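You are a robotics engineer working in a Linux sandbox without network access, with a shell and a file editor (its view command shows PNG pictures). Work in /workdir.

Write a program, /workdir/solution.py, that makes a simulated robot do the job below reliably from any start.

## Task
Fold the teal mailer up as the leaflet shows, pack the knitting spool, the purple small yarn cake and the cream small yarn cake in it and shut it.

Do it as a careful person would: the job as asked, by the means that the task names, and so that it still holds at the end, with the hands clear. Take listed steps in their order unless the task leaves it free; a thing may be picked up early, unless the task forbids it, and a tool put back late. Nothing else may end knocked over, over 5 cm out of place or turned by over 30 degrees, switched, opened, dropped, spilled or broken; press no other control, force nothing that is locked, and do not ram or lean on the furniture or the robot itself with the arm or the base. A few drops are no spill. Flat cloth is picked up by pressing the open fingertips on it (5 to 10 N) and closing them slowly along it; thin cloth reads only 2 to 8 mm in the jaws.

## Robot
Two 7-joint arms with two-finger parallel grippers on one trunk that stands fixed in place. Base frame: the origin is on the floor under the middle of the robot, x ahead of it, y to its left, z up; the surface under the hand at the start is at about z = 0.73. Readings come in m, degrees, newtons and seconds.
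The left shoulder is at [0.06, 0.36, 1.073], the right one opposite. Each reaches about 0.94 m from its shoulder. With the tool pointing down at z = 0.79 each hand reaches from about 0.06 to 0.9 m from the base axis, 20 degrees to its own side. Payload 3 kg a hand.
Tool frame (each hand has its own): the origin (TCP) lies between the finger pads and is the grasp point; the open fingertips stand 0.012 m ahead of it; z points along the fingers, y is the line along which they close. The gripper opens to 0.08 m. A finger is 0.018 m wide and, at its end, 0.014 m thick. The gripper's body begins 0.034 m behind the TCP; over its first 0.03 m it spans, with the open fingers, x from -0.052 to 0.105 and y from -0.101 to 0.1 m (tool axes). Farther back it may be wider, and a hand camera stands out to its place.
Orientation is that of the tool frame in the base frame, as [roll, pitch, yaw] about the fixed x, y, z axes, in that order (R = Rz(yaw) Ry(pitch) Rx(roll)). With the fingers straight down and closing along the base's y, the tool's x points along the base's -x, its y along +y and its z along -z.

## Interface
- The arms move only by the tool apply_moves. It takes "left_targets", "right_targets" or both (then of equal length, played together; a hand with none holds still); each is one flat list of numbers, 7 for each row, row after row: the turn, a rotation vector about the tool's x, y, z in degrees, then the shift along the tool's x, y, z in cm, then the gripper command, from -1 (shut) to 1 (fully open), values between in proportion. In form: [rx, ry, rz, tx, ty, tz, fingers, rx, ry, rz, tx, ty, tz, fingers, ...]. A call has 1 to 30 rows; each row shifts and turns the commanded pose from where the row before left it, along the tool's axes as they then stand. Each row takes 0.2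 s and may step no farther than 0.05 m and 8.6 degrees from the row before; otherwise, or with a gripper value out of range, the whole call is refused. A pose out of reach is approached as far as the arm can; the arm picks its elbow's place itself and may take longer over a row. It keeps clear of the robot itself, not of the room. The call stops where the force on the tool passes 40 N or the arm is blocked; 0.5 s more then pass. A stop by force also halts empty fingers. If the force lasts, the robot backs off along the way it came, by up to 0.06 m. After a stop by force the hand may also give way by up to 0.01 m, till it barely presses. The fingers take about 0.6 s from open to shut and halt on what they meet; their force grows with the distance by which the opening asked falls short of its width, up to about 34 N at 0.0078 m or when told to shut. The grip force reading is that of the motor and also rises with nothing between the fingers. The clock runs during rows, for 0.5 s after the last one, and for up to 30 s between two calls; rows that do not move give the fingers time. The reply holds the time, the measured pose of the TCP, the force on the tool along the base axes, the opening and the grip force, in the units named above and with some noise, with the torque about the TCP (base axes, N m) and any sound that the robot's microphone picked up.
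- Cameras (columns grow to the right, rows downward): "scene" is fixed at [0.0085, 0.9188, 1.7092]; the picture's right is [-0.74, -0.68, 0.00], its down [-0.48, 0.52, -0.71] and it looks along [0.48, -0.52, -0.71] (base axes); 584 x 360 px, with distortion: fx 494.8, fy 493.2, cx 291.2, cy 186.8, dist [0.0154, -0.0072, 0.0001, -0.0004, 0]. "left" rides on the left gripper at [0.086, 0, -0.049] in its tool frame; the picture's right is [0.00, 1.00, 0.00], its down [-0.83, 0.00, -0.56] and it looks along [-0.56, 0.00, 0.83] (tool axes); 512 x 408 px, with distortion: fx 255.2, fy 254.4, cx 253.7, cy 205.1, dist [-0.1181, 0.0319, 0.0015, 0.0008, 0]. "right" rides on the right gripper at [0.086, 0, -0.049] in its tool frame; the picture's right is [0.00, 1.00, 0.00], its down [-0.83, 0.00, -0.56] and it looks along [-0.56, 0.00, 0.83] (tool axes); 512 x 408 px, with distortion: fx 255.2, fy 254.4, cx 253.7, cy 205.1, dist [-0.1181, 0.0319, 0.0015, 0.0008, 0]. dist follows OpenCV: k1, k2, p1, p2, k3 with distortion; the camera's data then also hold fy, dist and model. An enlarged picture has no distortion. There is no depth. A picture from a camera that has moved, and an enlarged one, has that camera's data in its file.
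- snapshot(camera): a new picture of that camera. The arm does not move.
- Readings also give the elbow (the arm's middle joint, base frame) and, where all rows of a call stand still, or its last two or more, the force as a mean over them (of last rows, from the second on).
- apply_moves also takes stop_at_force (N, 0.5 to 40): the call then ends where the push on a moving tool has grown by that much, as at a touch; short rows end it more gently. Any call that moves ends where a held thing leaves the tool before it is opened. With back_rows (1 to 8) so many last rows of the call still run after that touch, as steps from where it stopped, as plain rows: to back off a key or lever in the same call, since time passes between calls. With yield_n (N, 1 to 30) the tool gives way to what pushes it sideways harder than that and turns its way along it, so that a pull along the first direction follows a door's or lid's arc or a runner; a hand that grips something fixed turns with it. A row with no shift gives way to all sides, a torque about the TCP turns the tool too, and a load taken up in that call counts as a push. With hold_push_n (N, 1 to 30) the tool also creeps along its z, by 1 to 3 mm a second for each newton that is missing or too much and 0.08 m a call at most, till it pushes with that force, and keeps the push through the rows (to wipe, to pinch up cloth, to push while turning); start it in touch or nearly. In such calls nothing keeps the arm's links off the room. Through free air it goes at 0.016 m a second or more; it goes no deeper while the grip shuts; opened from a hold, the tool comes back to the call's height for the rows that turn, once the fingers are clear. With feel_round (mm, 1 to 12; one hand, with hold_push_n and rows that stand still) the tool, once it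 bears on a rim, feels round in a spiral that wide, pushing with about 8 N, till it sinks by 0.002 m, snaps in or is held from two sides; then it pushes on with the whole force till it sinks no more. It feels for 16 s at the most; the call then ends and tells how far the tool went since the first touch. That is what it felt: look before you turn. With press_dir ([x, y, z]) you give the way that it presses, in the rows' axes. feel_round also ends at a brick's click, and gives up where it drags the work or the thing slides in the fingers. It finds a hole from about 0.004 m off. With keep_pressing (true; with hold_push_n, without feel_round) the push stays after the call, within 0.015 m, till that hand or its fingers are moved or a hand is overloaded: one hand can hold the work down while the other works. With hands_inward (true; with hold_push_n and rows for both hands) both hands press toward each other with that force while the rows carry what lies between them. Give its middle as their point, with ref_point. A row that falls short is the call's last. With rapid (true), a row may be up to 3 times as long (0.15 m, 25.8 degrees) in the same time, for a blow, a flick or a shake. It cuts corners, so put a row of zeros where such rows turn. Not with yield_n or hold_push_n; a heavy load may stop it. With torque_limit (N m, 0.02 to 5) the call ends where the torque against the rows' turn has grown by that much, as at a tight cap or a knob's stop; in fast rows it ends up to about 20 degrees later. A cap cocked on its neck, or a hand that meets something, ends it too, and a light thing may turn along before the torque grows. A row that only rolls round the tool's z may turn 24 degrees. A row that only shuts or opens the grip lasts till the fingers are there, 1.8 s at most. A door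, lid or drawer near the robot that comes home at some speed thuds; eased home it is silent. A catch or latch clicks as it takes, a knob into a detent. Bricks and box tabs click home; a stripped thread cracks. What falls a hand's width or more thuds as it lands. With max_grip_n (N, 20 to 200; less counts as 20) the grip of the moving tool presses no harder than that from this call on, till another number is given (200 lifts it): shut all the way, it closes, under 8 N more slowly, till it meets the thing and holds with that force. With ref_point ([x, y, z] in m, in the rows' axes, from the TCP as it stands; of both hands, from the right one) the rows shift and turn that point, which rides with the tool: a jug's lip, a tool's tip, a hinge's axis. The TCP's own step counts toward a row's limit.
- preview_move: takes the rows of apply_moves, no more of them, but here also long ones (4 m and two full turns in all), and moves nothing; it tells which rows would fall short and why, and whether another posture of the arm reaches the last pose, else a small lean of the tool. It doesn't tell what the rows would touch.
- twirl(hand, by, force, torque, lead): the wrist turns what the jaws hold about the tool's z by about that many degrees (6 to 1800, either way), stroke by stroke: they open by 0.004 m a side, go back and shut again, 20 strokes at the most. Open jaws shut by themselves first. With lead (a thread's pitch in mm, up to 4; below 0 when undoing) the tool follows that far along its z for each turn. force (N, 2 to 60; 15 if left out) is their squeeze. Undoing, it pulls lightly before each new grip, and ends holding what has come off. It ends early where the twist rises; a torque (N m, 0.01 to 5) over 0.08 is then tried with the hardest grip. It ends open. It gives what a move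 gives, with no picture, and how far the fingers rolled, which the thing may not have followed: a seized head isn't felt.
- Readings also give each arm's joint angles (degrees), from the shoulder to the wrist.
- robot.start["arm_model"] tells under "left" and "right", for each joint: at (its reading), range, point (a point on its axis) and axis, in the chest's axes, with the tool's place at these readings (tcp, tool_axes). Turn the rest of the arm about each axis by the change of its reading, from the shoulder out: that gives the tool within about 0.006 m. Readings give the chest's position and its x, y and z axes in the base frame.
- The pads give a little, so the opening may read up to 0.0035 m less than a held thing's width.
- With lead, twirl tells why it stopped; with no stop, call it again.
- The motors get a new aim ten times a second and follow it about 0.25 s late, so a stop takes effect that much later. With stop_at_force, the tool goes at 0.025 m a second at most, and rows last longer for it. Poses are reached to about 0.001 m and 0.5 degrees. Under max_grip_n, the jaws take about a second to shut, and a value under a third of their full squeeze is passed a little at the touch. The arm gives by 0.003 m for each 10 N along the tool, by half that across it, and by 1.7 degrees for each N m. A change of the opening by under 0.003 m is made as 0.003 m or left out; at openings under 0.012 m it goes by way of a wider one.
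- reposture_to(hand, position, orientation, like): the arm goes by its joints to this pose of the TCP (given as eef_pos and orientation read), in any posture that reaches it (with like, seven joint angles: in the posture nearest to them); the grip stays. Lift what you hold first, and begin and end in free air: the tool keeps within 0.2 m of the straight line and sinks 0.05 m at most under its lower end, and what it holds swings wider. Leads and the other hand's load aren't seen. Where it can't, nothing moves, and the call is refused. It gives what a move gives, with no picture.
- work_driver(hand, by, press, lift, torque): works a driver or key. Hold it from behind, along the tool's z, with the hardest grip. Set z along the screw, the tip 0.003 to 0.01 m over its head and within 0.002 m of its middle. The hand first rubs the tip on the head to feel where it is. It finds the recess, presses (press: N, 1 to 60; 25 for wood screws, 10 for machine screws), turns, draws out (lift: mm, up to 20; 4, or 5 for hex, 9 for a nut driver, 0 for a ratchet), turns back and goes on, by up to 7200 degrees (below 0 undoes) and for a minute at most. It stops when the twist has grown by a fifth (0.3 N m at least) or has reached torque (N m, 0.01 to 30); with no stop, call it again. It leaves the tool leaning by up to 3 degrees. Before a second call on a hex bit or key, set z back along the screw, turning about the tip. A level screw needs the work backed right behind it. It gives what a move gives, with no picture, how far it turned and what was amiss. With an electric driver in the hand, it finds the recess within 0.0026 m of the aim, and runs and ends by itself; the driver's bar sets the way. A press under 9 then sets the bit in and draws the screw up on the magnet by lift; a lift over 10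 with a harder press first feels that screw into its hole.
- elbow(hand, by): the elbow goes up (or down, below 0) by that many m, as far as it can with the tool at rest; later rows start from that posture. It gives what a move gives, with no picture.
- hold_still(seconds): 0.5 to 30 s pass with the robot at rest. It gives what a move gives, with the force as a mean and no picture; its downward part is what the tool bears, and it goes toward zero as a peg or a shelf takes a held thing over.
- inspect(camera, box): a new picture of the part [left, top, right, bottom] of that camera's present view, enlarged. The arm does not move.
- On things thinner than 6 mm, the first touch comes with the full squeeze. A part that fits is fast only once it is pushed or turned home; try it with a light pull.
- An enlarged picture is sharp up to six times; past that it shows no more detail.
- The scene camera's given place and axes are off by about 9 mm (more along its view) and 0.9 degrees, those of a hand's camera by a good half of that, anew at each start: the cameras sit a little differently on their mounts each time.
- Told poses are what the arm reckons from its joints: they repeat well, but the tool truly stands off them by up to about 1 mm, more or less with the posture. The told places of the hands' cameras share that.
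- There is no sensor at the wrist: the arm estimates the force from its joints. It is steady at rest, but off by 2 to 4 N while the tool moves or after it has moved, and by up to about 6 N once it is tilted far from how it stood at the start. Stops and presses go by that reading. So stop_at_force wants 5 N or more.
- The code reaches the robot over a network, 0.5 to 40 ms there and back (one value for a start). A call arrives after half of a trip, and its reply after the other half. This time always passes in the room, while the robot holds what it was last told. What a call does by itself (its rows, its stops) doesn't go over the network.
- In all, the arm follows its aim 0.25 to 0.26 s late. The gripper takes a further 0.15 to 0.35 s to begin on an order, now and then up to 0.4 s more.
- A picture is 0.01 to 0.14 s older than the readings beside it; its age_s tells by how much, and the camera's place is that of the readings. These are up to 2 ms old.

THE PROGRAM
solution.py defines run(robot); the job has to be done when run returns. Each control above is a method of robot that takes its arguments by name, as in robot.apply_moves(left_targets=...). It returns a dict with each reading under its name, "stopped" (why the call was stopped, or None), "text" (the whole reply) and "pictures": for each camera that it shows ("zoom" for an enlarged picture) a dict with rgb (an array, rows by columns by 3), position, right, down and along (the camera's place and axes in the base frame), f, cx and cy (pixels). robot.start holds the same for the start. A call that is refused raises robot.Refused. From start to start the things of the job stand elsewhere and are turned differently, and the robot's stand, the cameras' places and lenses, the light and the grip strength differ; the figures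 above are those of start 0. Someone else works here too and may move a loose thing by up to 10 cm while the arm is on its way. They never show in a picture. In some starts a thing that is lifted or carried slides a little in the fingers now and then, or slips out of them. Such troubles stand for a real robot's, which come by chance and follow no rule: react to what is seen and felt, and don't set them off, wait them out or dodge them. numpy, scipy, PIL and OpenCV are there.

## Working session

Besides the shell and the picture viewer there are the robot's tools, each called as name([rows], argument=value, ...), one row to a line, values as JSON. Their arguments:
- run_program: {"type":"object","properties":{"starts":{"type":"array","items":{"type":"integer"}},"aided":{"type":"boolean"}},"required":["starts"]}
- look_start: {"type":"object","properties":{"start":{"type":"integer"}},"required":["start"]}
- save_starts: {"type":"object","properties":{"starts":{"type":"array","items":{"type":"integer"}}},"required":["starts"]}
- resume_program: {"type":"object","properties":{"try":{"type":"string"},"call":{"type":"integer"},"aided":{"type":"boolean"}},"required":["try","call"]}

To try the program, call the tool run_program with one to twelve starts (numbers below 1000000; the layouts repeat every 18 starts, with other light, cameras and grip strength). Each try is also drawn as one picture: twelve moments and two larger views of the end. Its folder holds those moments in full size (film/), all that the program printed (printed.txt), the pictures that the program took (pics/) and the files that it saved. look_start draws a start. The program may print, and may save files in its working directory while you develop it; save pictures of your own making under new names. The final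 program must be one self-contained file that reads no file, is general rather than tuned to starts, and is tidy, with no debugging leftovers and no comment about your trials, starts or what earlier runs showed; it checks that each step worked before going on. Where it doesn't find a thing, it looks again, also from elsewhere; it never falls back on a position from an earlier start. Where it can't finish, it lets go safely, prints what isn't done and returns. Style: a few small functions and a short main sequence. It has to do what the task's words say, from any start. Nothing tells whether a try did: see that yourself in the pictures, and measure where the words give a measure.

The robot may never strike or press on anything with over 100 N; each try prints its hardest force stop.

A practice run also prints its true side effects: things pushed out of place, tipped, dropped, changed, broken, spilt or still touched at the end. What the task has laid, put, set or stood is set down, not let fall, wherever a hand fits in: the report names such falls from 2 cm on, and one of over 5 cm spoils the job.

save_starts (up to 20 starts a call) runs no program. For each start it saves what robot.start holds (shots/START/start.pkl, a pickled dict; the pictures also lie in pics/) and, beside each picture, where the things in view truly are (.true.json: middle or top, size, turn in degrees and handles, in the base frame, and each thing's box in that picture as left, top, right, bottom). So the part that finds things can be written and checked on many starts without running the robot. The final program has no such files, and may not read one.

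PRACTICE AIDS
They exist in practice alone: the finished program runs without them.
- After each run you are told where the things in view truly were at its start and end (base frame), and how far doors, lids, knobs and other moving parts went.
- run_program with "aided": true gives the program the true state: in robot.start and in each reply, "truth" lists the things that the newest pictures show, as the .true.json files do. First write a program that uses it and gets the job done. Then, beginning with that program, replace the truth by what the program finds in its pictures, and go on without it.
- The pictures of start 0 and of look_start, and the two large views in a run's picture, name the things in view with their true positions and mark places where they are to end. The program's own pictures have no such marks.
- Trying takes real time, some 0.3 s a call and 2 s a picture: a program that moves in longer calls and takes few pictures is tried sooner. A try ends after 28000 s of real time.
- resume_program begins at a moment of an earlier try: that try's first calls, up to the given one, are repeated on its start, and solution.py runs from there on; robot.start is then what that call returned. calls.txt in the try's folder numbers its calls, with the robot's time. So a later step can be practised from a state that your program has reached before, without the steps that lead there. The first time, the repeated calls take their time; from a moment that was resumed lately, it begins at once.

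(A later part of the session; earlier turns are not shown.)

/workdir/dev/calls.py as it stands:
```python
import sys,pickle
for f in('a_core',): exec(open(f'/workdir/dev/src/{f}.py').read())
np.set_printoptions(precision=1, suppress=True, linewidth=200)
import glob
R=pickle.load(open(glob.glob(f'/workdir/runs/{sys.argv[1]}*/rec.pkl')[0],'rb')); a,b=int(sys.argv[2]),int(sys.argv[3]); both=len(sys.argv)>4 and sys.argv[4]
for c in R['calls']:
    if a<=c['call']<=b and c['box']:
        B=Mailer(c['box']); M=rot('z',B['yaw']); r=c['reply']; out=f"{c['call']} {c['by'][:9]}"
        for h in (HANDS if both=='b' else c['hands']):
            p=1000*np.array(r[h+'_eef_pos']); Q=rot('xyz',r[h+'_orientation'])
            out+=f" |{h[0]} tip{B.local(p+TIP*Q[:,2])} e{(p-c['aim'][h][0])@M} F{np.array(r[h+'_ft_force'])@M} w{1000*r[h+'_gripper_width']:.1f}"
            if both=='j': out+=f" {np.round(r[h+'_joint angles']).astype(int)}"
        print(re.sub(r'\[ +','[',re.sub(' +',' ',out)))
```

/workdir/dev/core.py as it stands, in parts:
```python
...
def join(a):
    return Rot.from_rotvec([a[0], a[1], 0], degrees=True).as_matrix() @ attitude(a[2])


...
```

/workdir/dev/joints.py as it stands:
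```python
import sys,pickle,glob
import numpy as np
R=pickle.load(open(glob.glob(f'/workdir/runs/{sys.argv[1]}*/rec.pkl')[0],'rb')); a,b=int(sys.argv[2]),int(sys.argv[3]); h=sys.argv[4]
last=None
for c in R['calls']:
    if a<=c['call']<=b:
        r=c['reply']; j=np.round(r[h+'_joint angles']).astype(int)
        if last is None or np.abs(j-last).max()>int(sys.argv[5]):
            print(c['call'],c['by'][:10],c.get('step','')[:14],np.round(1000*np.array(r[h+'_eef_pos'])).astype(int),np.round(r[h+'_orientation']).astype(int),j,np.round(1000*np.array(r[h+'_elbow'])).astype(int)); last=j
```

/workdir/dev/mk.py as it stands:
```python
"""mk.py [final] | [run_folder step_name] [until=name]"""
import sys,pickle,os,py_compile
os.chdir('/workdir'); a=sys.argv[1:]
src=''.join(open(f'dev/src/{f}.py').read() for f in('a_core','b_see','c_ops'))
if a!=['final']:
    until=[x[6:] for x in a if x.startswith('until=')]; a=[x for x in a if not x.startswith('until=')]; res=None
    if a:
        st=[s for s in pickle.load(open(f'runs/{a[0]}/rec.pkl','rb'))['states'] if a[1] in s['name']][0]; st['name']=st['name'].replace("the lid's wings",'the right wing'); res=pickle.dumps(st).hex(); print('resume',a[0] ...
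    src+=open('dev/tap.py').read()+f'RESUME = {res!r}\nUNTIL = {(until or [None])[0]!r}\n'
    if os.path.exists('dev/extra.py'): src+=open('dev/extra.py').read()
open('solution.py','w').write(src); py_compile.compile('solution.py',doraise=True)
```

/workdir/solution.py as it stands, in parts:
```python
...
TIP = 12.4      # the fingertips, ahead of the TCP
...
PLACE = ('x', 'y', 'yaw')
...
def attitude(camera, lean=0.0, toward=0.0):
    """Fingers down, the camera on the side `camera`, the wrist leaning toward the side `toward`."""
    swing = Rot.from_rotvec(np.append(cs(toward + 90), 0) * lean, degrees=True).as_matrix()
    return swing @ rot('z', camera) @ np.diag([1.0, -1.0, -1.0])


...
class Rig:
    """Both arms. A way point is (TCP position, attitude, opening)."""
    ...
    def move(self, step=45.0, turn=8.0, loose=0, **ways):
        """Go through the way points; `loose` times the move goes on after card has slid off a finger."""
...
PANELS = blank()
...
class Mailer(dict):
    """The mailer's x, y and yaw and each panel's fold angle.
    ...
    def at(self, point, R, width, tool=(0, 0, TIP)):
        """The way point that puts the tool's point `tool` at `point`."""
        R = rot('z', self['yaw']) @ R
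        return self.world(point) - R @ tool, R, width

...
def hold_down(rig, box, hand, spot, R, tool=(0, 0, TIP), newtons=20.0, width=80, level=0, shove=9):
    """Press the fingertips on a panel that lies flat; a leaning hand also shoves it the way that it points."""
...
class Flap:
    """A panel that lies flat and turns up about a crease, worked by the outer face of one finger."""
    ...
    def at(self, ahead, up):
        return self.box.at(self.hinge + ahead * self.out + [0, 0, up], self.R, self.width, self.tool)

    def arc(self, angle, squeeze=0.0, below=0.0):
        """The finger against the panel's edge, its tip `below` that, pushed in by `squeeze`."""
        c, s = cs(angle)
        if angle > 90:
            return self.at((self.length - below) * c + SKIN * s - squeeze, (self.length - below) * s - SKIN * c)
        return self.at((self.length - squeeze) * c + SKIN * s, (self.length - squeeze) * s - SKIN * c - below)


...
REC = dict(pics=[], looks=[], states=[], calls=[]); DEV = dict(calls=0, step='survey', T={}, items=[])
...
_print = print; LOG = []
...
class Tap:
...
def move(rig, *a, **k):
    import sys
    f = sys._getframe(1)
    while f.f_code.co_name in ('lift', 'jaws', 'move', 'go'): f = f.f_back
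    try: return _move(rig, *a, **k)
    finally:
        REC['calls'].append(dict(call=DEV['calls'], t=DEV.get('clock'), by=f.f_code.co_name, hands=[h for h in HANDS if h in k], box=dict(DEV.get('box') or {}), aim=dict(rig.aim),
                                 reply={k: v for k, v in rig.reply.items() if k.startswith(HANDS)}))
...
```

```bash
cd /workdir; for s in 57 60 86; do sed -n "1,/the lid's crease/p" runs/092_start$s/log.txt | cut -c1-150; done; sed -n '/cream/,/right wing/p' runs/092_start60/log.txt | cut -c1-170; sed -n 100,112p runs/092_start60/calls.txt | cut -c1-250; ls -la runs/092*/rec.pkl runs/090*/rec.pkl
```

```text
  survey edge 382 c11 t13 q0.99 at 569,211,-123.9 err [-1.  -0.3] -0.4 
   mounts [ 6.3  2.6 -6.  -0.6 -0.2  0.5] [-0.  -1.5  4.1 -0.1 -0.2  0.5]
the front wall
    low match 0.10
  look c26 t31 q0.99 at 506,183,-107.5 err [ 0.3 -0.4] 0.1 front=-3/nan
  look c42 t55 q0.97 at 479,166,-86.2 err [-0.3 -0.3] -0.2 front=-0/nan
  look c57 t76 q0.96 at 466,157,-68.9 err [-0.7  0.1] -0.0 front=-1/0
  look c73 t97 q0.96 at 457,163,-60.8 err [-1.3 -0.2] -0.2 front=-1/0
  look c88 t116 q0.97 at 461,170,-54.2 err [-1.   0.3] -0.3 front=-0/0
  look c103 t134 q0.98 at 476,174,-50.1 err [-1.   0.3] -0.2 front=-1/0
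  look c118 t151 q0.96 at 487,176,-50.3 err [-0.7  0. ] -0.1 front=0/0
    ! 127 stopped in row 9 (left hand): the force on the tool passed its limit at 40 N (the readings are from after the 
    back off: stopped in row 9 (left hand): the force on the tool passed its limit at 40 N (the readings
  look c136 t177 q0.94 at 489,177,-49.9 err [-0.5  0.4] -0.4 front=0/0 Rfe=-1/0 Lfe=-2/nan
    ! 145 stopped in row 9 (left hand): the force on the tool passed its limit at 40 N (the readings are from after the 
    back off: stopped in row 9 (left hand): the force on the tool passed its limit at 40 N (the readings
  look c154 t203 q0.94 at 490,178,-49.4 err [-0.8 -0. ] 0.0 front=0/0 Rfe=-1/0 Lfe=-2/nan
  look c177 t247 q0.93 at 491,178,-47.9 err [-1.7  0.4] -0.1 front=84/84 Rfe=-8/-8 Lfe=-7/nan
the lid's crease
  survey edge 381 c11 t11 q0.99 at 561,161,-106.3 err [-0.1 -0.3] -0.0 
   mounts [ 4.2  0.4 -1.8  0.1  0.4 -0.4] [ 0.8 -0.5 -1.6 -0.3 -0.2 -0.1]
the front wall
  look c26 t31 q1.00 at 508,168,-89.0 err [ 0.1 -0.1] -0.1 front=-1/-0
  look c41 t52 q0.97 at 478,154,-67.3 err [ 0.1 -0.1] -0.3 front=1/0
  look c56 t71 q0.97 at 464,158,-58.6 err [-0.4  0.2] -0.0 front=1/0
  look c71 t87 q0.96 at 465,169,-53.3 err [0.1 0.7] -0.1 front=0/0
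  look c86 t103 q0.95 at 477,175,-49.9 err [-0.5 -0.3] 0.0 front=0/0
  look c101 t119 q0.95 at 486,176,-50.4 err [0.2 0. ] -0.1 front=-0/0
    ! 110 stopped in row 9 (left hand): the force on the tool passed its limit at 40 N (the readings are from after the 
    back off: stopped in row 9 (left hand): the force on the tool passed its limit at 40 N (the readings
  look c119 t146 q0.94 at 489,179,-49.7 err [-0.5  0.4] -0.2 front=-0/0 Rfe=-0/0 Lfe=-2/nan
    ! 128 stopped in row 9 (left hand): the force on the tool passed its limit at 40 N (the readings are from after the 
    back off: stopped in row 9 (left hand): the force on the tool passed its limit at 40 N (the readings
  look c137 t172 q0.94 at 492,180,-48.9 err [-0.4  0.2] -0.2 front=0/0 Rfe=-1/0 Lfe=-2/nan
    ! 150 stopped in row 19 (left hand): the force on the tool passed its limit at 40 N (the readings are from after the
    back off: stopped in row 19 (left hand): the force on the tool passed its limit at 40 N (the reading
  look c159 t209 q0.85 at 514,199,-45.8 err [-0.2  0.5] -0.0 front=72/72 Rfe=-2/-0 Lfe=-1/-0
  look c176 t230 q0.93 at 494,178,-50.1 err [-0.1  1.1] 0.2 front=72/72
    ! 185 stopped in row 18 (left hand): the force on the tool passed its limit at 40 N (the readings are from after the
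    back off: stopped in row 18 (left hand): the force on the tool passed its limit at 40 N (the reading
  look c194 t257 q0.89 at 511,193,-46.4 err [-0.2 -0.1] -0.2 front=75/75 Rfe=-2/-1 Lfe=-1/-1
  look c211 t278 q0.89 at 492,178,-49.9 err [-0.4  0.7] 0.3 front=75/75
  look c230 t312 q0.93 at 491,175,-49.4 err [0.3 0.7] 0.1 front=86/86 Rfe=-12/-12 Lfe=-11/nan
the lid's crease
  survey edge 380 c11 t12 q0.99 at 519,135,-122.4 err [ 0.  -0.6] 0.3 
   mounts [-0.5  1.4  2.6 -0.3  0.4  0.2] [ 2.3  3.4 -4.5  0.4  0.1 -0. ]
the front wall
    low match 0.08
  look c26 t32 q0.99 at 484,157,-105.0 err [0.3 0.1] 0.1 front=-1/nan
  look c41 t54 q0.96 at 467,155,-85.3 err [ 0.7 -0.3] 0.1 front=1/0
  look c56 t75 q0.93 at 455,150,-69.0 err [ 0.4 -0.1] -0.2 front=1/nan
  look c71 t94 q0.92 at 450,157,-59.0 err [ 0.2 -0.8] 0.3 front=0/0
  look c86 t110 q0.95 at 463,166,-51.0 err [-0.5 -0.1] 0.1 front=0/0
  look c101 t125 q0.94 at 480,173,-50.0 err [-0.1  0.2] 0.3 front=0/0
    ! 114 stopped in row 19 (left hand): the force on the tool passed its limit at 40 N (the readings are from after the
    back off: stopped in row 19 (left hand): the force on the tool passed its limit at 40 N (the reading
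  look c123 t161 q0.84 at 491,181,-46.1 err [-0.2  0.1] 0.1 front=70/71 Rfe=-1/-1 Lfe=-1/-1
    ! 132 stopped in row 18 (left hand): the force on the tool passed its limit at 40 N (the readings are from after the
    back off: stopped in row 18 (left hand): the force on the tool passed its limit at 40 N (the reading
  look c141 t190 q0.92 at 511,203,-42.7 err [-0.1  0.1] 0.3 front=75/75 Rfe=-3/-1 Lfe=-0/-1
  look c158 t212 q0.87 at 490,177,-49.8 err [0.1 0.3] 0.1 front=75/75
  look c177 t248 q0.93 at 489,175,-49.4 err [-0.7  0.1] 0.0 front=86/86 Rfe=-11/-12 Lfe=-11/nan
the lid's crease
packing the cream yarn cake
  seek [ 552 -271] err [1. 3.] None z 0.753 tilt 0
  holding 39.9 0.1
    back off: the cream yarn cake is not between the fingers
  look c509 t760 q0.89 at 583,170,-77.5 err [0.  0.2] 0.4  (-46, 23, 22, 'c', 0) (57, 0, 20, 91, 0)
  packed? 0.0 0.0
  seek [ 602 -229] err [0. 3.] None z 0.753 tilt 0
  holding 40.9 3.5
    ! 520 stopped in row 13 (right hand): the force on the tool changed by as much as was asked; the commanded pose now 
  look c529 t788 q0.85 at 584,171,-77.7 err [-0.4 -0.7] 0.2  (-46, 23, 22, 'c', 0) (-4, -21, 22, 'c', 0) (57, -1, 20, 90, 0)
  packed? 0.97 0.98
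the right wing
100 119.3 s snapshot
101 119.4 s snapshot
102 124.1 s apply_moves
103 125.0 s apply_moves
104 126.1 s apply_moves
105 126.8 s apply_moves
106 127.6 s apply_moves
107 128.7 s apply_moves
108 131.3 s apply_moves
109 132.4 s apply_moves
110 135.1 s apply_moves
111 136.4 s apply_moves
112 137.7 s apply_moves
-rw-r--r-- 1 agent agent 33931058 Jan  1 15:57 runs/090_start54/rec.pkl
-rw-r--r-- 1 agent agent 33928410 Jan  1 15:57 runs/090_start55/rec.pkl
-rw-r--r-- 1 agent agent 19794061 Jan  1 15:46 runs/090_start57/rec.pkl
-rw-r--r-- 1 agent agent 18521461 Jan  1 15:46 runs/090_start60/rec.pkl
-rw-r--r-- 1 agent agent 17240359 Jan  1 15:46 runs/090_start64/rec.pkl
-rw-r--r-- 1 agent agent 39020188 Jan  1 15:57 runs/090_start67/rec.pkl
-rw-r--r-- 1 agent agent 32636630 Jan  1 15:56 runs/090_start69/rec.pkl
-rw-r--r-- 1 agent agent 37731644 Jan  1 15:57 runs/090_start71/rec.pkl
-rw-r--r-- 1 agent agent 33917384 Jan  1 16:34 runs/092_start56/rec.pkl
-rw-r--r-- 1 agent agent 40272361 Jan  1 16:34 runs/092_start64/rec.pkl
-rw-r--r-- 1 agent agent 35830013 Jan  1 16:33 runs/092_start77/rec.pkl
```

```bash
cd /workdir; python dev/calls.py 092_start64 10 120 b | cut -c1-170
```

```text
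12 bring |l tip[-137.2 -69.8 238.5] e[-0.4 -0.2 -0.5] F[-0.3 -0.8 0.1] w80.0 |r tip[200.9 119.3 278.2] e[0.3 -0.2 -0.3] F[-0.2 -2.6 2.2] w80.0
13 hold_down |l tip[-30.2 20.4 16.2] e[-0.1 0.3 0.2] F[-1. -1.5 1.2] w80.0 |r tip[201. 119.1 278.4] e[0.4 -0.4 -0.1] F[0.8 -0.8 2.3] w80.0
14 hold_down |l tip[-29.9 19.7 8.1] e[0.1 -0.4 0.1] F[-0.7 -1. 1.4] w80.0 |r tip[201.1 119.3 278.4] e[0.5 -0.3 -0.1] F[0.8 -0.8 2.3] w80.0
15 hold_down |l tip[-30.1 20. 2.9] e[-0.1 0. 3.9] F[0.8 -2.7 9.7] w80.0 |r tip[201.1 119.2 278.4] e[0.5 -0.4 -0.1] F[0.8 -0.8 2.3] w80.0
16 press |l tip[-30.1 20.5 2.9] e[-0.1 0.5 4.5] F[0.9 -4. 11.2] w80.0 |r tip[201.2 119.1 278.5] e[0.6 -0.4 -0. ] F[0.8 -0.8 2.3] w80.0
17 hold_down |l tip[-30.1 20.5 2.8] e[-0.1 0.5 4.4] F[0.9 -3.7 11.2] w80.0 |r tip[201.2 119.1 278.5] e[0.6 -0.4 -0. ] F[0.8 -0.8 2.3] w80.0
18 slide |l tip[-83.4 -117. 2.8] e[0.1 2. 4.4] F[0.8 3.7 8.7] w80.0 |r tip[201.3 119.4 278.3] e[0.7 -0.1 -0.2] F[0.8 -2.3 2.5] w80.0
19 let_go |l tip[-30.3 20. 2.8] e[-0.4 -0. 0.9] F[-0.5 0. 4.5] w80.0 |r tip[281.7 -181.5 278.4] e[-0.1 -0.5 -0.1] F[-2.2 -1.3 2.5] w80.0
20 let_go |l tip[-30.7 19.6 12.2] e[-0.7 -0.4 0.3] F[-1.1 -0.2 -0.5] w80.0 |r tip[281.8 -181.5 278.3] e[-0.1 -0.5 -0.2] F[-2.2 -1.3 2.5] w80.0
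21 let_go |l tip[-30.7 20.4 101.9] e[-0.7 0.4 -0. ] F[-1.5 -0.1 0. ] w80.0 |r tip[281.8 -181.5 278.1] e[0. -0.5 -0.4] F[-1.2 -1.7 2.1] w80.0
22 look |l tip[-121.3 104.4 247.6] e[-0.1 -0.5 0.6] F[-0.5 -0.3 0.9] w80.0 |r tip[90.2 -72.5 246.1] e[0.3 -0.2 -0.9] F[-1.1 -2.2 1.2] w80.0
27 bring |l tip[-192.8 -41.6 247. ] e[-0.1 -0.1 0. ] F[-1.5 -0.4 1.4] w80.0 |r tip[217.1 38.4 278.8] e[-0.6 0.4 0.3] F[-0.2 -3.5 0.6] w80.0
28 hold_down |l tip[-29.7 19.7 16.2] e[0.4 -0.3 0.2] F[-1.1 -1.4 0.6] w80.0 |r tip[217.3 38.4 278.6] e[-0.4 0.5 0.1] F[-0. -2. 1.8] w80.0
29 hold_down |l tip[-29.9 19.9 7.7] e[0.1 -0.1 -0.3] F[-0.4 -2.4 0.7] w80.0 |r tip[217.1 38.5 278.5] e[-0.5 0.6 -0. ] F[-0.5 -1.7 1.3] w80.0
30 hold_down |l tip[-29.9 20. 2.8] e[0.2 0. 3.8] F[-1.1 -4.7 9.4] w80.0 |r tip[217.3 38.3 278.5] e[-0.3 0.4 -0. ] F[-0.4 -1.7 1.4] w80.0
31 press |l tip[-29.9 20. 2.7] e[0.2 0. 4.3] F[-1.4 -5.7 11. ] w80.0 |r tip[217.3 38.2 278.6] e[-0.3 0.3 0.1] F[-0.5 -1.7 1.4] w80.0
32 hold_down |l tip[-29.9 20. 2.7] e[0.2 0. 4.3] F[-1.3 -5.8 10.9] w80.0 |r tip[217.3 38.2 278.6] e[-0.3 0.3 0.1] F[-0.5 -1.7 1.3] w80.0
33 slide |l tip[-43.7 -47.3 2.8] e[-0.5 1.8 4.4] F[-2.3 0.4 13.3] w80.0 |r tip[217. 38.3 278.5] e[-0.7 0.4 -0. ] F[0. -1.6 1.7] w80.0
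34 let_go |l tip[-32.6 -15.1 2.6] e[-0.1 0.5 0.7] F[-1.9 0.1 4.4] w80.0 |r tip[200. -161.9 278.5] e[0.1 0.6 -0. ] F[-0.9 -1.5 0.9] w80.0
35 let_go |l tip[-32.6 -15.4 12.1] e[-0.1 0.2 0.2] F[-1. -0.1 0.3] w80.0 |r tip[200. -161.8 278.4] e[0.2 0.7 -0.1] F[-0.8 -1.6 0.9] w80.0
36 let_go |l tip[-33.1 -15.6 101.5] e[-0.6 0. -0.4] F[-0.3 -0.3 2.3] w80.0 |r tip[200.1 -161.8 278.3] e[0.3 0.7 -0.2] F[-1.4 -0.5 0.4] w80.0
37 look |l tip[-121.2 105.3 246.8] e[-0. 0.4 -0.2] F[-0.9 -1.1 1.2] w80.0 |r tip[89.9 -71.6 246.8] e[-0. 0.5 -0.2] F[-1.4 -2.9 1.2] w80.0
42 bring |l tip[-184.1 51.5 247.5] e[0.4 -0.1 0.5] F[-1.8 -1.3 0.8] w80.0 |r tip[203.5 -42.2 279.2] e[0.4 0.9 0.7] F[-1.7 -2.4 1.8] w80.0
43 hold_down |l tip[-29.8 19.7 16.4] e[0.2 -0.3 0.4] F[-1.1 -0.7 3. ] w80.0 |r tip[203. -42.2 278.8] e[-0.2 0.9 0.3] F[-0.6 -2.4 2.6] w80.0
44 hold_down |l tip[-29.8 19.6 8.3] e[0.2 -0.4 0.3] F[-2.8 -0.8 2.8] w80.0 |r tip[203.1 -42.4 278.5] e[-0.1 0.7 -0. ] F[-0.5 -3. 2.6] w80.0
45 hold_down |l tip[-30. 19.6 2.7] e[0. -0.4 3.7] F[-2.9 -3.8 13.5] w80.0 |r tip[203.1 -42.6 278.5] e[-0.1 0.5 -0. ] F[-0.5 -3.1 2.6] w80.0
46 press |l tip[-30. 19.6 2.7] e[0. -0.4 4.3] F[-3.2 -3.7 13.5] w80.0 |r tip[203.2 -42.7 278.6] e[-0. 0.3 0.1] F[-0.5 -3.1 2.7] w80.0
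47 hold_down |l tip[-30. 19.6 2.7] e[0. -0.4 4.3] F[-3.1 -3.7 13.5] w80.0 |r tip[203.2 -42.7 278.6] e[-0. 0.3 0.1] F[-0.6 -3. 2.7] w80.0
48 slide |l tip[-36. -15.6 2.8] e[0.2 1. 4.4] F[-2.9 0.5 10.7] w80.0 |r tip[203. -42.4 278.4] e[-0.2 0.7 -0.1] F[0.6 -2.7 2.6] w80.0
49 let_go |l tip[-24.1 -26.6 2.7] e[0.3 -0.1 0.8] F[-2.1 -0.3 5.2] w80.0 |r tip[172.3 -164.9 278.3] e[0.2 0.8 -0.2] F[-0.8 -2.5 2.6] w80.0
50 let_go |l tip[-24.6 -26.9 11.7] e[-0.1 -0.4 -0.2] F[-2. 0.9 -0.1] w80.0 |r tip[172.4 -164.8 278.3] e[0.2 0.9 -0.2] F[-0.7 -2.4 2.6] w80.0
51 let_go |l tip[-25. -27.1 101.3] e[-0.5 -0.6 -0.6] F[0. -1.1 0.8] w80.0 |r tip[172.5 -164.7 278.1] e[0.3 1. -0.4] F[-2.5 -1.7 1.8] w80.0
52 look |l tip[-121.3 105. 247. ] e[-0.1 0.1 0. ] F[-0.3 -0.3 -1. ] w80.0 |r tip[89.9 -72.2 246.5] e[-0. 0. -0.5] F[-1. -2.9 2.2] w80.0
57 bring |l tip[-157.8 115.9 246.8] e[-0.2 -0.2 -0.2] F[-1.2 -0.9 0.4] w80.0 |r tip[168.7 -101.4 278.1] e[-0.7 0.4 -0.4] F[-0.9 -0.9 2.1] w80.0
58 hold_down |l tip[-30.1 20.2 15.8] e[-0.1 0.2 -0.2] F[-1.1 -0.9 1.4] w80.0 |r tip[168.7 -101.4 278.3] e[-0.7 0.4 -0.2] F[-0.7 -0.4 2.4] w80.0
59 hold_down |l tip[-30.5 20.1 8.1] e[-0.5 0.1 0.1] F[-0. -0.4 1.7] w80.0 |r tip[168.8 -101.4 278.2] e[-0.6 0.4 -0.3] F[-0.6 -0.4 2.3] w80.0
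60 hold_down |l tip[-30. 20.1 2.7] e[-0. 0.1 3.7] F[-3.9 -1.4 12.3] w80.0 |r tip[168.7 -101.5 278.3] e[-0.7 0.2 -0.2] F[-0.6 -0.4 2.3] w80.0
61 press |l tip[-30. 20.1 2.7] e[-0. 0.1 4.3] F[-3.8 -1.5 12.4] w80.0 |r tip[168.7 -101.5 278.3] e[-0.7 0.2 -0.2] F[-0.6 -0.5 2.3] w80.0
62 hold_down |l tip[-30. 20.1 2.7] e[-0. 0.1 4.3] F[-3.9 -1.4 12.5] w80.0 |r tip[168.7 -101.5 278.3] e[-0.7 0.2 -0.2] F[-0.6 -0.4 2.3] w80.0
63 slide |l tip[-52.3 30.1 2.8] e[1.6 0.3 4.4] F[0.3 1.9 7. ] w80.0 |r tip[168.7 -101.4 278.3] e[-0.7 0.4 -0.2] F[-0.3 -1.1 2.1] w80.0
64 let_go |l tip[-35.5 0.7 2.7] e[0.6 0.4 0.8] F[0.4 -0.1 3.6] w80.0 |r tip[157.3 -171.3 278.3] e[-0.5 0.5 -0.2] F[-0.5 -1. 2.2] w80.0
65 let_go |l tip[-35.7 0.6 12.4] e[0.3 0.4 0.5] F[-0.6 0.4 -0.1] w80.0 |r tip[157.4 -171.2 278.2] e[-0.4 0.6 -0.3] F[-0.5 -1. 2.2] w80.0
66 let_go |l tip[-36.8 0.3 101.7] e[-0.7 0.1 -0.2] F[-3. 0.7 0.3] w80.0 |r tip[157.4 -171. 278.2] e[-0.4 0.8 -0.3] F[-1.6 -1.4 2. ] w80.0
67 look |l tip[-120.9 105.2 246.7] e[0.3 0.3 -0.3] F[-1.5 -0.4 0.4] w80.0 |r tip[90.4 -72. 246.9] e[0.5 0.1 -0.1] F[-2.1 -2.2 2.4] w80.0
72 bring |l tip[-125.8 128.1 246.7] e[0.3 0.3 -0.3] F[-0.4 0.3 0.1] w80.0 |r tip[151.1 -122.3 277.8] e[0.5 -0.2 -0.7] F[-1.8 -0.2 1.1] w80.0
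73 hold_down |l tip[-30. 19.1 16.7] e[-0. -0.9 0.7] F[-1.8 -0.8 1.8] w80.0 |r tip[150.8 -122.4 278.7] e[0.1 -0.3 0.2] F[-1.8 -1.9 1.9] w80.0
74 hold_down |l tip[-30. 19.6 7.8] e[-0. -0.4 -0.2] F[-1.4 -0.6 2.8] w80.0 |r tip[150.9 -122.3 278.6] e[0.3 -0.2 0.1] F[-2.4 -1.6 1.6] w80.0
75 hold_down |l tip[-30. 19.7 2.7] e[-0. -0.3 3.7] F[-3.7 -1.3 13. ] w80.0 |r tip[150.8 -122.5 278.7] e[0.2 -0.4 0.2] F[-2.4 -1.6 1.6] w80.0
76 press |l tip[-30.1 19.7 2.7] e[-0. -0.3 4.3] F[-3.5 -1. 12.9] w80.0 |r tip[150.9 -122.6 278.7] e[0.3 -0.4 0.2] F[-2.5 -1.7 1.5] w80.0
77 hold_down |l tip[-30.1 19.7 2.7] e[-0. -0.3 4.3] F[-3.4 -1.1 12.8] w80.0 |r tip[150.9 -122.6 278.7] e[0.3 -0.4 0.2] F[-2.4 -1.6 1.6] w80.0
78 slide |l tip[-31.4 41.7 2.7] e[0.9 -0.8 4.3] F[-1.7 -4.6 10.8] w79.8 |r tip[150.9 -122.6 278.7] e[0.3 -0.4 0.2] F[-2.4 -1.6 1.5] w80.0
79 let_go |l tip[-32.9 13.4 2.8] e[0.5 -0.3 0.9] F[-0.6 -0.3 3.9] w80.0 |r tip[138.7 -163. 278.6] e[0.4 -0.3 0.1] F[-2.4 -1.3 1.6] w80.0
80 let_go |l tip[-33.3 13.1 11.7] e[-0. -0.6 -0.2] F[-0.8 -1.1 -0.2] w80.0 |r tip[138.7 -162.9 278.6] e[0.4 -0.2 0.1] F[-2.4 -1.3 1.5] w80.0
81 let_go |l tip[-33.8 13.9 101.5] e[-0.5 0.3 -0.4] F[-1.5 0.4 0. ] w80.0 |r tip[138.7 -162.6 278.5] e[0.3 0.1 -0. ] F[-1.9 -1.4 2.5] w80.0
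82 look |l tip[-121.6 104.8 247.7] e[-0.5 -0.1 0.7] F[-0.8 -0.2 1.2] w80.0 |r tip[90.3 -72.5 246.8] e[0.4 -0.3 -0.2] F[-0.7 -1. 2.3] w80.0
87 bring |l tip[-115. 120. 247.2] e[-0.2 -0.1 0.2] F[-1.3 0.3 1.9] w80.0 |r tip[138.3 -132.4 278.2] e[-0.7 0.1 -0.3] F[-1. -2.2 1. ] w80.0
88 hold_down |l tip[-30.1 19.4 16. ] e[-0.1 -0.6 0. ] F[-1.1 -0.7 2.4] w80.0 |r tip[138. -132.6 278.4] e[-1. -0.1 -0.1] F[-0.9 -0.8 1.9] w80.0
89 hold_down |l tip[-30.2 19.5 7.6] e[-0.2 -0.5 -0.4] F[0.4 -0.2 2.3] w80.0 |r tip[138.1 -132.6 278.3] e[-0.9 -0.1 -0.2] F[-1.4 -0.8 1. ] w80.0
90 hold_down |l tip[-29.8 20. 2.8] e[0.2 0. 3.8] F[-3. -2. 12.2] w80.0 |r tip[138.1 -132.7 278.4] e[-1. -0.2 -0.1] F[-1.5 -0.7 1. ] w80.0
91 press |l tip[-29.8 20. 2.8] e[0.2 0. 4.4] F[-2.9 -2. 11.9] w80.0 |r tip[138.1 -132.7 278.4] e[-1. -0.2 -0.1] F[-1.4 -0.6 1. ] w80.0
92 hold_down |l tip[-29.8 20. 2.8] e[0.2 0. 4.4] F[-2.8 -2.1 11.9] w80.0 |r tip[138.1 -132.7 278.4] e[-1. -0.2 -0.1] F[-1.5 -0.7 1. ] w80.0
93 slide |l tip[-26.9 26.4 2.9] e[0. 0. 0.] F[-0.4 0.7 1.3] w80.0 |r tip[138.3 -132.4 278.2] e[-0.8 0.1 -0.3] F[-0.8 -2. 2.7] w80.0
94 back_off |l tip[-27. 26.6 3.2] e[-0.1 0.2 0.3] F[-0.4 0.6 1.3] w80.0 |r tip[138.2 -132.5 278.3] e[-0.8 -0. -0.2] F[-1. -1.9 2.7] w80.0
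95 back_off |l tip[-27.2 26.8 62.6] e[-0.4 0.4 -0.3] F[-0.6 -1.2 0. ] w80.0 |r tip[138.2 -132.4 278.2] e[-0.8 0.1 -0.3] F[-1.8 -2.8 1.6] w80.0
96 look |l tip[-120.6 106.3 246.9] e[0.2 0.7 -0.1] F[-2.7 -0.4 0.4] w80.0 |r tip[90.3 -73.5 246.6] e[0.9 -0.8 -0.4] F[-1.2 -2.7 0.9] w80.0
101 bring |l tip[-123.5 102. 246.7] e[-0.2 0.4 -0.3] F[-1.6 0. 0.3] w80.0 |r tip[139.8 -131.8 278.5] e[-0.3 -0.3 -0. ] F[-1.4 -0.6 1.9] w80.0
102 hold_down |l tip[-30. 19.7 16.3] e[-0. -0.3 0.3] F[-2.3 -1.6 0.7] w80.0 |r tip[139.5 -131.6 278.8] e[-0.6 -0. 0.3] F[-1. -2.1 1.2] w80.0
103 hold_down |l tip[-29.5 19.5 7.7] e[0.6 -0.5 -0.3] F[-2.1 0. 1.4] w80.0 |r tip[139.8 -131.4 278.6] e[-0.3 0.1 0.1] F[-0.8 -2.1 1.2] w80.0
104 hold_down |l tip[-29.1 20.2 2.6] e[0.9 0.2 3.6] F[-5.5 -1.5 12.2] w80.0 |r tip[139.7 -131.6 278.7] e[-0.4 -0. 0.2] F[-0.8 -2.1 1.2] w80.0
105 press |l tip[-29.1 20.2 2.6] e[0.9 0.2 4.2] F[-5.5 -1.5 12.3] w80.0 |r tip[139.7 -131.6 278.7] e[-0.4 -0. 0.2] F[-0.9 -2.1 1.2] w80.0
106 hold_down |l tip[-29.1 20.2 2.6] e[0.9 0.2 4.2] F[-5.5 -1.4 12.3] w80.0 |r tip[139.7 -131.6 278.7] e[-0.4 -0. 0.2] F[-0.8 -2.1 1.2] w80.0
107 slide |l tip[-25.6 31.2 2.9] e[0.5 -0.1 4.5] F[-4.2 -1.6 11.7] w80.0 |r tip[139.7 -131.6 278.7] e[-0.4 -0. 0.2] F[-1. -2.3 1.4] w80.0
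108 let_go |l tip[-29.5 19.9 2.9] e[0.5 -0.1 1. ] F[-2.6 -0.6 4.9] w80.0 |r tip[135.7 -143. 278.7] e[-0.4 0.1 0.2] F[-1.1 -2.4 1.4] w80.0
109 let_go |l tip[-30.1 19.7 11.5] e[-0. -0.3 -0.4] F[-1.6 1.6 0.1] w80.0 |r tip[135.8 -142.9 278.6] e[-0.3 0.1 0.1] F[-1.2 -2.5 1.4] w80.0
110 let_go |l tip[-30.2 19.5 102.1] e[-0.2 -0.5 0.2] F[-1.1 -0.4 0.4] w80.0 |r tip[135.7 -142.7 278.6] e[-0.4 0.3 0.1] F[-2. -1.3 0.6] w80.0
111 look |l tip[-120.1 105. 247.2] e[1.1 0. 0.2] F[-1. -1.1 0.3] w80.0 |r tip[89.7 -72.7 246.9] e[-0.3 -0.6 -0.1] F[-0.7 -1.8 1.2] w80.0
116 hold_down |l tip[-30.1 29.2 21.5] e[-0.1 0.4 0.4] F[-0. -2.1 1.2] w80.0 |r tip[91.1 -67.9 247. ] e[-0.3 -0.6 0. ] F[-1.7 -2.1 2.2] w80.0
117 hold_down |l tip[-30. 29.1 13.4] e[-0. 0.3 0.3] F[-0.4 -2.1 0.2] w80.0 |r tip[91.2 -67.7 246.9] e[-0.3 -0.4 -0.1] F[-1.7 -1.9 2.1] w80.0
118 hold_down |l tip[-30.2 29. 8.3] e[-0.2 0.2 4.2] F[-4. -3.9 12.2] w80.0 |r tip[91. -68. 247.1] e[-0.4 -0.7 0.1] F[-1.5 -1.8 1.9] w80.0
119 press |l tip[-30.2 29.1 8.3] e[-0.2 0.3 4.7] F[-4.9 -4.7 15.8] w80.0 |r tip[91. -68. 247.1] e[-0.4 -0.8 0.1] F[-1.5 -1.8 1.9] w80.0
120 press |l tip[-30.2 29.1 8.3] e[-0.2 0.3 5.9] F[-5.6 -5.4 18.8] w80.0 |r tip[90.9 -68.1 247.1] e[-0.5 -0.9 0.1] F[-1.5 -1.7 1.9] w80.0
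```

```bash
cd /workdir; python dev/calls.py 092_start64 118 137 b | cut -c1-170; echo; python dev/calls.py 090_start57 120 137 b | cut -c1-170; echo; python dev/calls.py 092_start77 74 92 b | cut -c1-170; python dev/joints.py 092_start64 110 137 left 3;  python dev/joints.py 092_start64 110 137 right 3
```

```text
118 hold_down |l tip[-30.2 29. 8.3] e[-0.2 0.2 4.2] F[-4. -3.9 12.2] w80.0 |r tip[91. -68. 247.1] e[-0.4 -0.7 0.1] F[-1.5 -1.8 1.9] w80.0
119 press |l tip[-30.2 29.1 8.3] e[-0.2 0.3 4.7] F[-4.9 -4.7 15.8] w80.0 |r tip[91. -68. 247.1] e[-0.4 -0.8 0.1] F[-1.5 -1.8 1.9] w80.0
120 press |l tip[-30.2 29.1 8.3] e[-0.2 0.3 5.9] F[-5.6 -5.4 18.8] w80.0 |r tip[90.9 -68.1 247.1] e[-0.5 -0.9 0.1] F[-1.5 -1.7 1.9] w80.0
121 hold_down |l tip[-29.4 27.9 8.4] e[0.6 4.8 6.1] F[-3.4 5. 16.3] w80.0 |r tip[91.1 -67.9 247. ] e[-0.3 -0.6 0. ] F[-1.5 -1.6 2. ] w80.0
122 prise |l tip[-29.2 27.3 8.3] e[0.8 4.2 6. ] F[-2.7 2.5 17. ] w80.0 |r tip[37.8 -176.2 7.2] e[-0.2 -0.2 -0.1] F[-1.6 -1.9 2.1] w80.0
123 prise |l tip[-29.2 27.3 8.3] e[0.8 4.2 6. ] F[-2.6 2.8 16.3] w80.0 |r tip[38. -173.4 0. ] e[-0.1 -0.5 1. ] F[-0.2 -4. 7.3] w79.6
124 prise |l tip[-29.2 27.4 8.3] e[0.8 4.2 6. ] F[-2.6 3.4 15.7] w80.0 |r tip[38.4 -165. 0.5] e[0.3 -5.5 1.5] F[-1.6 -19. 9.7] w77.6
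125 prise |l tip[-29.4 29.3 8.2] e[0.5 6.2 6. ] F[-2.4 6.7 15. ] w80.0 |r tip[39.9 -129.4 49.2] e[1.9 -1. 2.3] F[3.5 -12. 9.2] w78.8
126 prise |l tip[-29.2 28.3 8.3] e[0.7 5.2 6. ] F[-2.1 4.7 16.2] w80.0 |r tip[37.9 -179.9 29.3] e[-0.1 -0.5 -0.3] F[-1.4 -0.1 0.9] w80.0
127 front_wal |l tip[-29.2 28.2 8.3] e[0.7 5.1 6. ] F[-2.5 4.4 17.1] w80.0 |r tip[38.5 -172.2 22.4] e[0.5 -0.6 -0.9] F[-2. -3.2 2.3] w80.0
128 front_wal |l tip[-29.3 28. 8.3] e[0.7 4.9 6. ] F[-1.9 4.5 16.1] w80.0 |r tip[37. -72.1 29.2] e[-1. -1.9 4. ] F[-1.8 -11.1 9.2] w78.7
130 front_wal |l tip[-29.4 27.3 8.3] e[0.5 4.2 6. ] F[-2.5 2.8 16.3] w80.0 |r tip[38.6 -190.4 151.1] e[0.6 0.1 -0.2] F[-2.1 -2.5 0.9] w80.0
131 let_go |l tip[-29.3 26.1 8.6] e[0.7 3. 2.8] F[-1.3 1.6 8.5] w80.0 |r tip[38.5 -190.5 150.9] e[0.5 -0. -0.4] F[-2.1 -2.5 0.8] w80.0
132 let_go |l tip[-29.8 23.1 15.5] e[0.2 0.1 -0.3] F[0.5 -2.6 -0.4] w80.0 |r tip[38.6 -190.4 150.9] e[0.6 0.1 -0.4] F[-2.1 -2.4 0.9] w80.0
133 let_go |l tip[-30.4 23.8 105.7] e[-0.4 0.7 -0.1] F[-1.8 -0.8 -0.6] w80.0 |r tip[38.7 -190.1 150.7] e[0.7 0.4 -0.6] F[-1.4 -1.8 1.3] w80.0
134 look |l tip[-122.1 103.5 247.3] e[-0.4 -0.5 0.3] F[-0.9 -0. 1.8] w80.0 |r tip[91.3 -71.5 247. ] e[0.5 0. 0. ] F[-0.6 -1.5 2.2] w80.0

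120 hold_down |l tip[-30.9 28.2 21.1] e[-0.9 -0.7 -0. ] F[-0.4 -1.2 1.1] w79.9 |r tip[94.2 -65.5 246.9] e[-0. -0.1 -0.1] F[-0.1 -1.4 -0.5] w79.9
121 hold_down |l tip[-30. 28.4 13. ] e[-0.1 -0.5 -0.1] F[1.1 -1.5 1.8] w79.9 |r tip[94.2 -65.6 246.9] e[-0.1 -0.2 -0.1] F[-0. -1.3 -0.4] w79.9
122 hold_down |l tip[-30.1 28.1 8.2] e[-0.1 -0.7 4.1] F[-0.5 -2.7 16. ] w79.9 |r tip[94.1 -65.8 247. ] e[-0.1 -0.4 0. ] F[-0.1 -1.4 -0.5] w79.9
123 press |l tip[-30.1 28.1 8.2] e[-0.1 -0.7 4.6] F[-1.2 -3.6 19.6] w79.9 |r tip[94.1 -65.9 247.1] e[-0.2 -0.5 0.1] F[-0.1 -1.4 -0.4] w79.9
124 hold_down |l tip[-29.3 25.9 8.4] e[0.7 2.8 4.8] F[1.4 4.1 12.8] w79.9 |r tip[94.3 -66. 247. ] e[0.1 -0.6 0. ] F[0.1 -1.7 -0.9] w79.9
125 prise |l tip[-29.4 25.5 8.2] e[0.6 2.4 4.6] F[1.7 3.8 15.2] w79.9 |r tip[38.7 -173.5 7. ] e[0.7 -0.5 -0.3] F[0.9 -0.6 0.1] w79.9
126 prise |l tip[-29.4 25.5 8.1] e[0.6 2.4 4.5] F[1.4 3.5 15. ] w79.9 |r tip[38. -168.3 0. ] e[0. -0.4 1. ] F[1.5 -2.1 2.2] w79.6
127 prise |l tip[-29.6 26.1 8.2] e[0.3 3. 4.6] F[0.8 5.1 13.3] w79.9 |r tip[38.6 -163.9 0.1] e[0.6 -4.5 1.1] F[3.1 -14.1 7.3] w77.4
128 prise |l tip[-30.1 27.7 8.1] e[-0.2 4.5 4.6] F[-1.5 7.5 12. ] w79.9 |r tip[38.6 -130.3 49. ] e[0.6 -1.9 2.1] F[2.3 -9.8 7.4] w78.5
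129 prise |l tip[-29.6 26.4 8.3] e[0.3 3.3 4.7] F[-1.9 4.5 14. ] w79.9 |r tip[38.2 -179.7 29.6] e[0.1 -0.3 -0. ] F[-1.7 -0.9 -0.6] w79.9
130 front_wal |l tip[-29.6 26.3 8.3] e[0.4 3.2 4.7] F[-1.6 4. 14.3] w79.9 |r tip[37.8 -171.9 23. ] e[-0.2 -0.4 -0.3] F[-2.8 -1.7 -0.9] w79.9
131 front_wal |l tip[-29.5 26.3 8.4] e[0.5 3.2 4.8] F[-1.7 4.4 13. ] w79.7 |r tip[36.5 -72. 28.9] e[-1.5 -1.9 3.7] F[-2.3 -11.5 9. ] w78.1
133 front_wal |l tip[-29.4 25.7 8.2] e[0.5 2.6 4.6] F[-0. 3.8 11.9] w79.7 |r tip[38.6 -191.2 150.7] e[0.6 -0.7 -0.6] F[0.3 -0.5 -0.9] w79.9
134 let_go |l tip[-30.4 23.5 8.4] e[-0.4 0.4 1.3] F[0.6 0.3 3.6] w79.9 |r tip[38.2 -190.7 151. ] e[0.2 -0.2 -0.3] F[-0. -0.5 -0.9] w79.9
135 let_go |l tip[-30.5 22.7 16.9] e[-0.6 -0.4 -0.2] F[0.5 -0. 0.4] w79.9 |r tip[38.3 -190.7 151. ] e[0.3 -0.2 -0.3] F[0. -0.4 -0.8] w79.9
136 let_go |l tip[-30.6 22.6 106.9] e[-0.6 -0.5 -0.2] F[0.7 -0.7 1.2] w79.9 |r tip[38.1 -190.6 151.1] e[0.1 -0.1 -0.2] F[-0.2 -0.6 -0.6] w79.9
137 look |l tip[-121.4 104.9 247. ] e[-0.4 -0.2 0. ] F[-0.3 -1.3 0. ] w79.9 |r tip[90.2 -72.9 246.1] e[0.4 -0.6 -0.9] F[-0.5 -1.3 -0.7] w79.9

74 hold_down |l tip[-29.4 29.3 8.4] e[0.6 0.4 4.3] F[-5.8 -3.2 9.3] w79.9 |r tip[90.3 -66.1 247.1] e[0. -0.5 0.1] F[0.5 0.9 0.4] w79.9
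75 press |l tip[-29.4 29.3 8.4] e[0.6 0.4 4.8] F[-6.2 -3. 12. ] w79.9 |r tip[90.2 -66.2 247.1] e[-0.1 -0.6 0.1] F[0.6 0.8 0.6] w79.9
76 press |l tip[-29.4 29.3 8.3] e[0.6 0.4 6.4] F[-7. -3.5 14.9] w79.9 |r tip[90.2 -66.2 247.2] e[-0.1 -0.6 0.2] F[0.3 0.9 0.5] w79.9
77 press |l tip[-29.4 29.3 8.3] e[0.6 0.4 7.2] F[-8.2 -4.4 17.9] w79.9 |r tip[90.2 -66.3 247.2] e[-0.1 -0.7 0.2] F[0.3 1. 0.4] w79.9
78 hold_down |l tip[-29.3 28.9 8.3] e[0.7 5.7 7.3] F[-3.7 5.3 14.9] w79.9 |r tip[90.3 -66. 247. ] e[0. -0.4 0. ] F[0.4 1.2 0.4] w79.9
79 prise |l tip[-29.3 28.1 8.2] e[0.7 4.9 7.2] F[-3.8 3.8 16.2] w79.9 |r tip[38.2 -176.7 6.8] e[0.2 -0.7 -0.5] F[-0.7 -1.4 1.9] w79.9
80 prise |l tip[-29.3 28.1 8.2] e[0.7 4.9 7.2] F[-4. 4.5 15.1] w79.9 |r tip[37.8 -172.6 -0.4] e[-0.2 0.4 0.6] F[1.5 -1.3 2.8] w79.9
81 prise |l tip[-29.3 28.5 8.3] e[0.7 5.3 7.3] F[-4. 5.5 15.3] w79.9 |r tip[38.3 -163.7 -0.3] e[0.3 -4.3 0.7] F[2.2 -15.1 8.8] w77.3
82 prise |l tip[-29. 29.2 8.1] e[0.9 6. 7.1] F[-3.6 8.1 14.2] w79.9 |r tip[39.2 -129.9 49.6] e[1.2 -1.5 2.7] F[3.7 -8.4 8.7] w78.4
83 prise |l tip[-28.8 28.2 8.3] e[1.1 5.1 7.3] F[-2.7 6.5 15.5] w79.9 |r tip[38. -179.5 29.2] e[0. -0.1 -0.4] F[1.4 0.5 2.1] w79.9
84 front_wal |l tip[-28.7 28.1 8.3] e[1.2 5. 7.3] F[-2.6 6. 16.2] w79.9 |r tip[38. -172.5 22.8] e[-0. -0.9 -0.5] F[0.6 -0.7 1.9] w79.9
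85 front_wal |l tip[-28.8 28.4 8.3] e[1.1 5.2 7.3] F[-2.7 6.3 15.1] w79.9 |r tip[37.7 -71.8 29. ] e[-0.3 -1.7 3.8] F[-1. -9.9 7.1] w78.4
87 front_wal |l tip[-28.8 27.6 8.3] e[1.2 4.5 7.3] F[-4.6 5. 14.4] w79.9 |r tip[37.6 -191.5 150.8] e[-0.3 -1.1 -0.5] F[0.5 1.3 1.2] w79.9
88 let_go |l tip[-29.2 26. 8.6] e[0.7 2.9 4. ] F[-0.8 3.5 7.4] w79.9 |r tip[37.4 -191.3 150.6] e[-0.6 -0.8 -0.7] F[-0. 1.3 1.4] w79.9
89 let_go |l tip[-30.1 23.2 14.6] e[-0.1 0.1 -0. ] F[-2.1 -1.7 -1.7] w79.9 |r tip[37.4 -191.1 150.6] e[-0.6 -0.6 -0.7] F[0.1 1.5 1.2] w79.9
90 let_go |l tip[-29.9 23.1 104.7] e[0.1 0. 0.1] F[-1. -0.9 -1.9] w79.9 |r tip[37.9 -190.8 150.3] e[-0.1 -0.3 -1. ] F[0.4 0.6 0.8] w79.9
91 look |l tip[-120.7 106.3 246.8] e[-0.4 -0.2 -0.2] F[-1.5 -2. -0.5] w79.9 |r tip[88.2 -73.8 246.4] e[-0.4 -0.5 -0.6] F[0.8 -1.1 0.8] w79.9
110 let_go  [486 214 844] [-180    0  130] [  8  10  11 147  -4  24 -28] [ 191  327 1371]
111 look  [494 338 990] [-180    3  100] [ -1 -13   3 146   5  46 -81] [  69  356 1399]
116 hold_down  [497 223 761] [-180  -40 -140] [  5  34   3 122  32  58  22] [ 303  334 1289]
133 let_go  [492 220 845] [ 180  -40 -140] [  5  22   3 126  30  65  26] [ 252  339 1336]
134 look  [489 337 990] [-180    3  100] [  1 -14   1 147   4  46 -81] [  64  358 1400]
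110 let_go  [ 468  -20 1021] [ 180   10 -100] [ 15  -3  23 132  11  44 -50] [ 109 -313 1392]
111 look  [493  62 989] [-180    3 -100] [ 21  14  24 114  -6  50 -32] [ 190 -275 1360]
122 prise  [375  35 750] [180   0 -50] [ 30  33  17 132 -29  19 -57] [ 252 -220 1297]
125 prise  [413  63 792] [-179    0  -51] [ 27  31  21 125 -25  27 -61] [ 250 -229 1304]
126 prise  [373  32 772] [-180    0  -50] [ 28  29  20 134 -28  21 -58] [ 242 -232 1312]
128 front_wall  [455 102 772] [-179    0  -50] [ 29  40  20 112 -26  31 -64] [ 278 -209 1264]
130 front_wall  [365  25 894] [180   0 -50] [ 17   9  34 139  -9  34 -71] [ 159 -282 1374]
134 look  [490  60 989] [ 180    3 -100] [ 19  14  26 115  -6  50 -32] [ 190 -277 1361]
```

```bash
cd /workdir; cat > dev/atraw.py <<'E'
"""atraw.py exp_file: dev build whose run() calls exp(rig) from the file (state given in the file)"""
import sys,subprocess
subprocess.run(['python','/workdir/dev/mk.py'])
open('/workdir/solution.py','a').write(open(sys.argv[1]).read()+'''
def run(robot):
    rig = Rig(Tap(robot))
    try: exp(rig)
    except Trouble as why: _print('Trouble', why)
    finally: pickle.dump(REC, open('rec.pkl', 'wb')); open('log.txt', 'w').write('\\n'.join(LOG) + '\\n')
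''')
E
cat > /tmp/x2.py <<'E'
def exp(rig):
    box = DEV['box'] = Mailer.fromkeys([*PANELS, *PLACE], 0.0); box.update(x=486, y=176, yaw=-50.4); DEV['calls'] = 101
    rig.mounts = {'left': np.array([4.2, 0.4, -1.8, 0.1, 0.4, -0.4]), 'right': np.array([0.8, -0.5, -1.6, -0.3, -0.2, -0.1])}
    hold_down(rig, box, 'left', (-30, 35), attitude(-90, 40, 90), (-8, 0, TIP))
    flap = Flap(box, 'right', (38, -56.5), -90, 54.5, 0, 80); length = 54.5
    rig.move(right=[flap.at(length + 11, 110), flap.at(length + 11, 6)])
    rig.move(step=3, right=flap.at(length + 8, -2.3))
    for d in (3, 0, -1, -2, -3, -4, -5, -5.5):
        rig.move(step=1.5, right=flap.at(length + d, -2.3))
    for a in np.linspace(0, 70, 15)[1:]:
        rig.move(step=8, right=flap.arc(a, 5.5))
    rig.move(step=8, right=[flap.arc(62, -2), flap.arc(55, -10), flap.arc(70 / 3, -20)])
    rig.move(right=flap.arc(28, -14, 9))
    for a in np.linspace(28, 150, 19):
        rig.move(step=40, right=flap.arc(a, 1.5, 9))
E
python dev/atraw.py /tmp/x2.py
```

```text
(no output)
```

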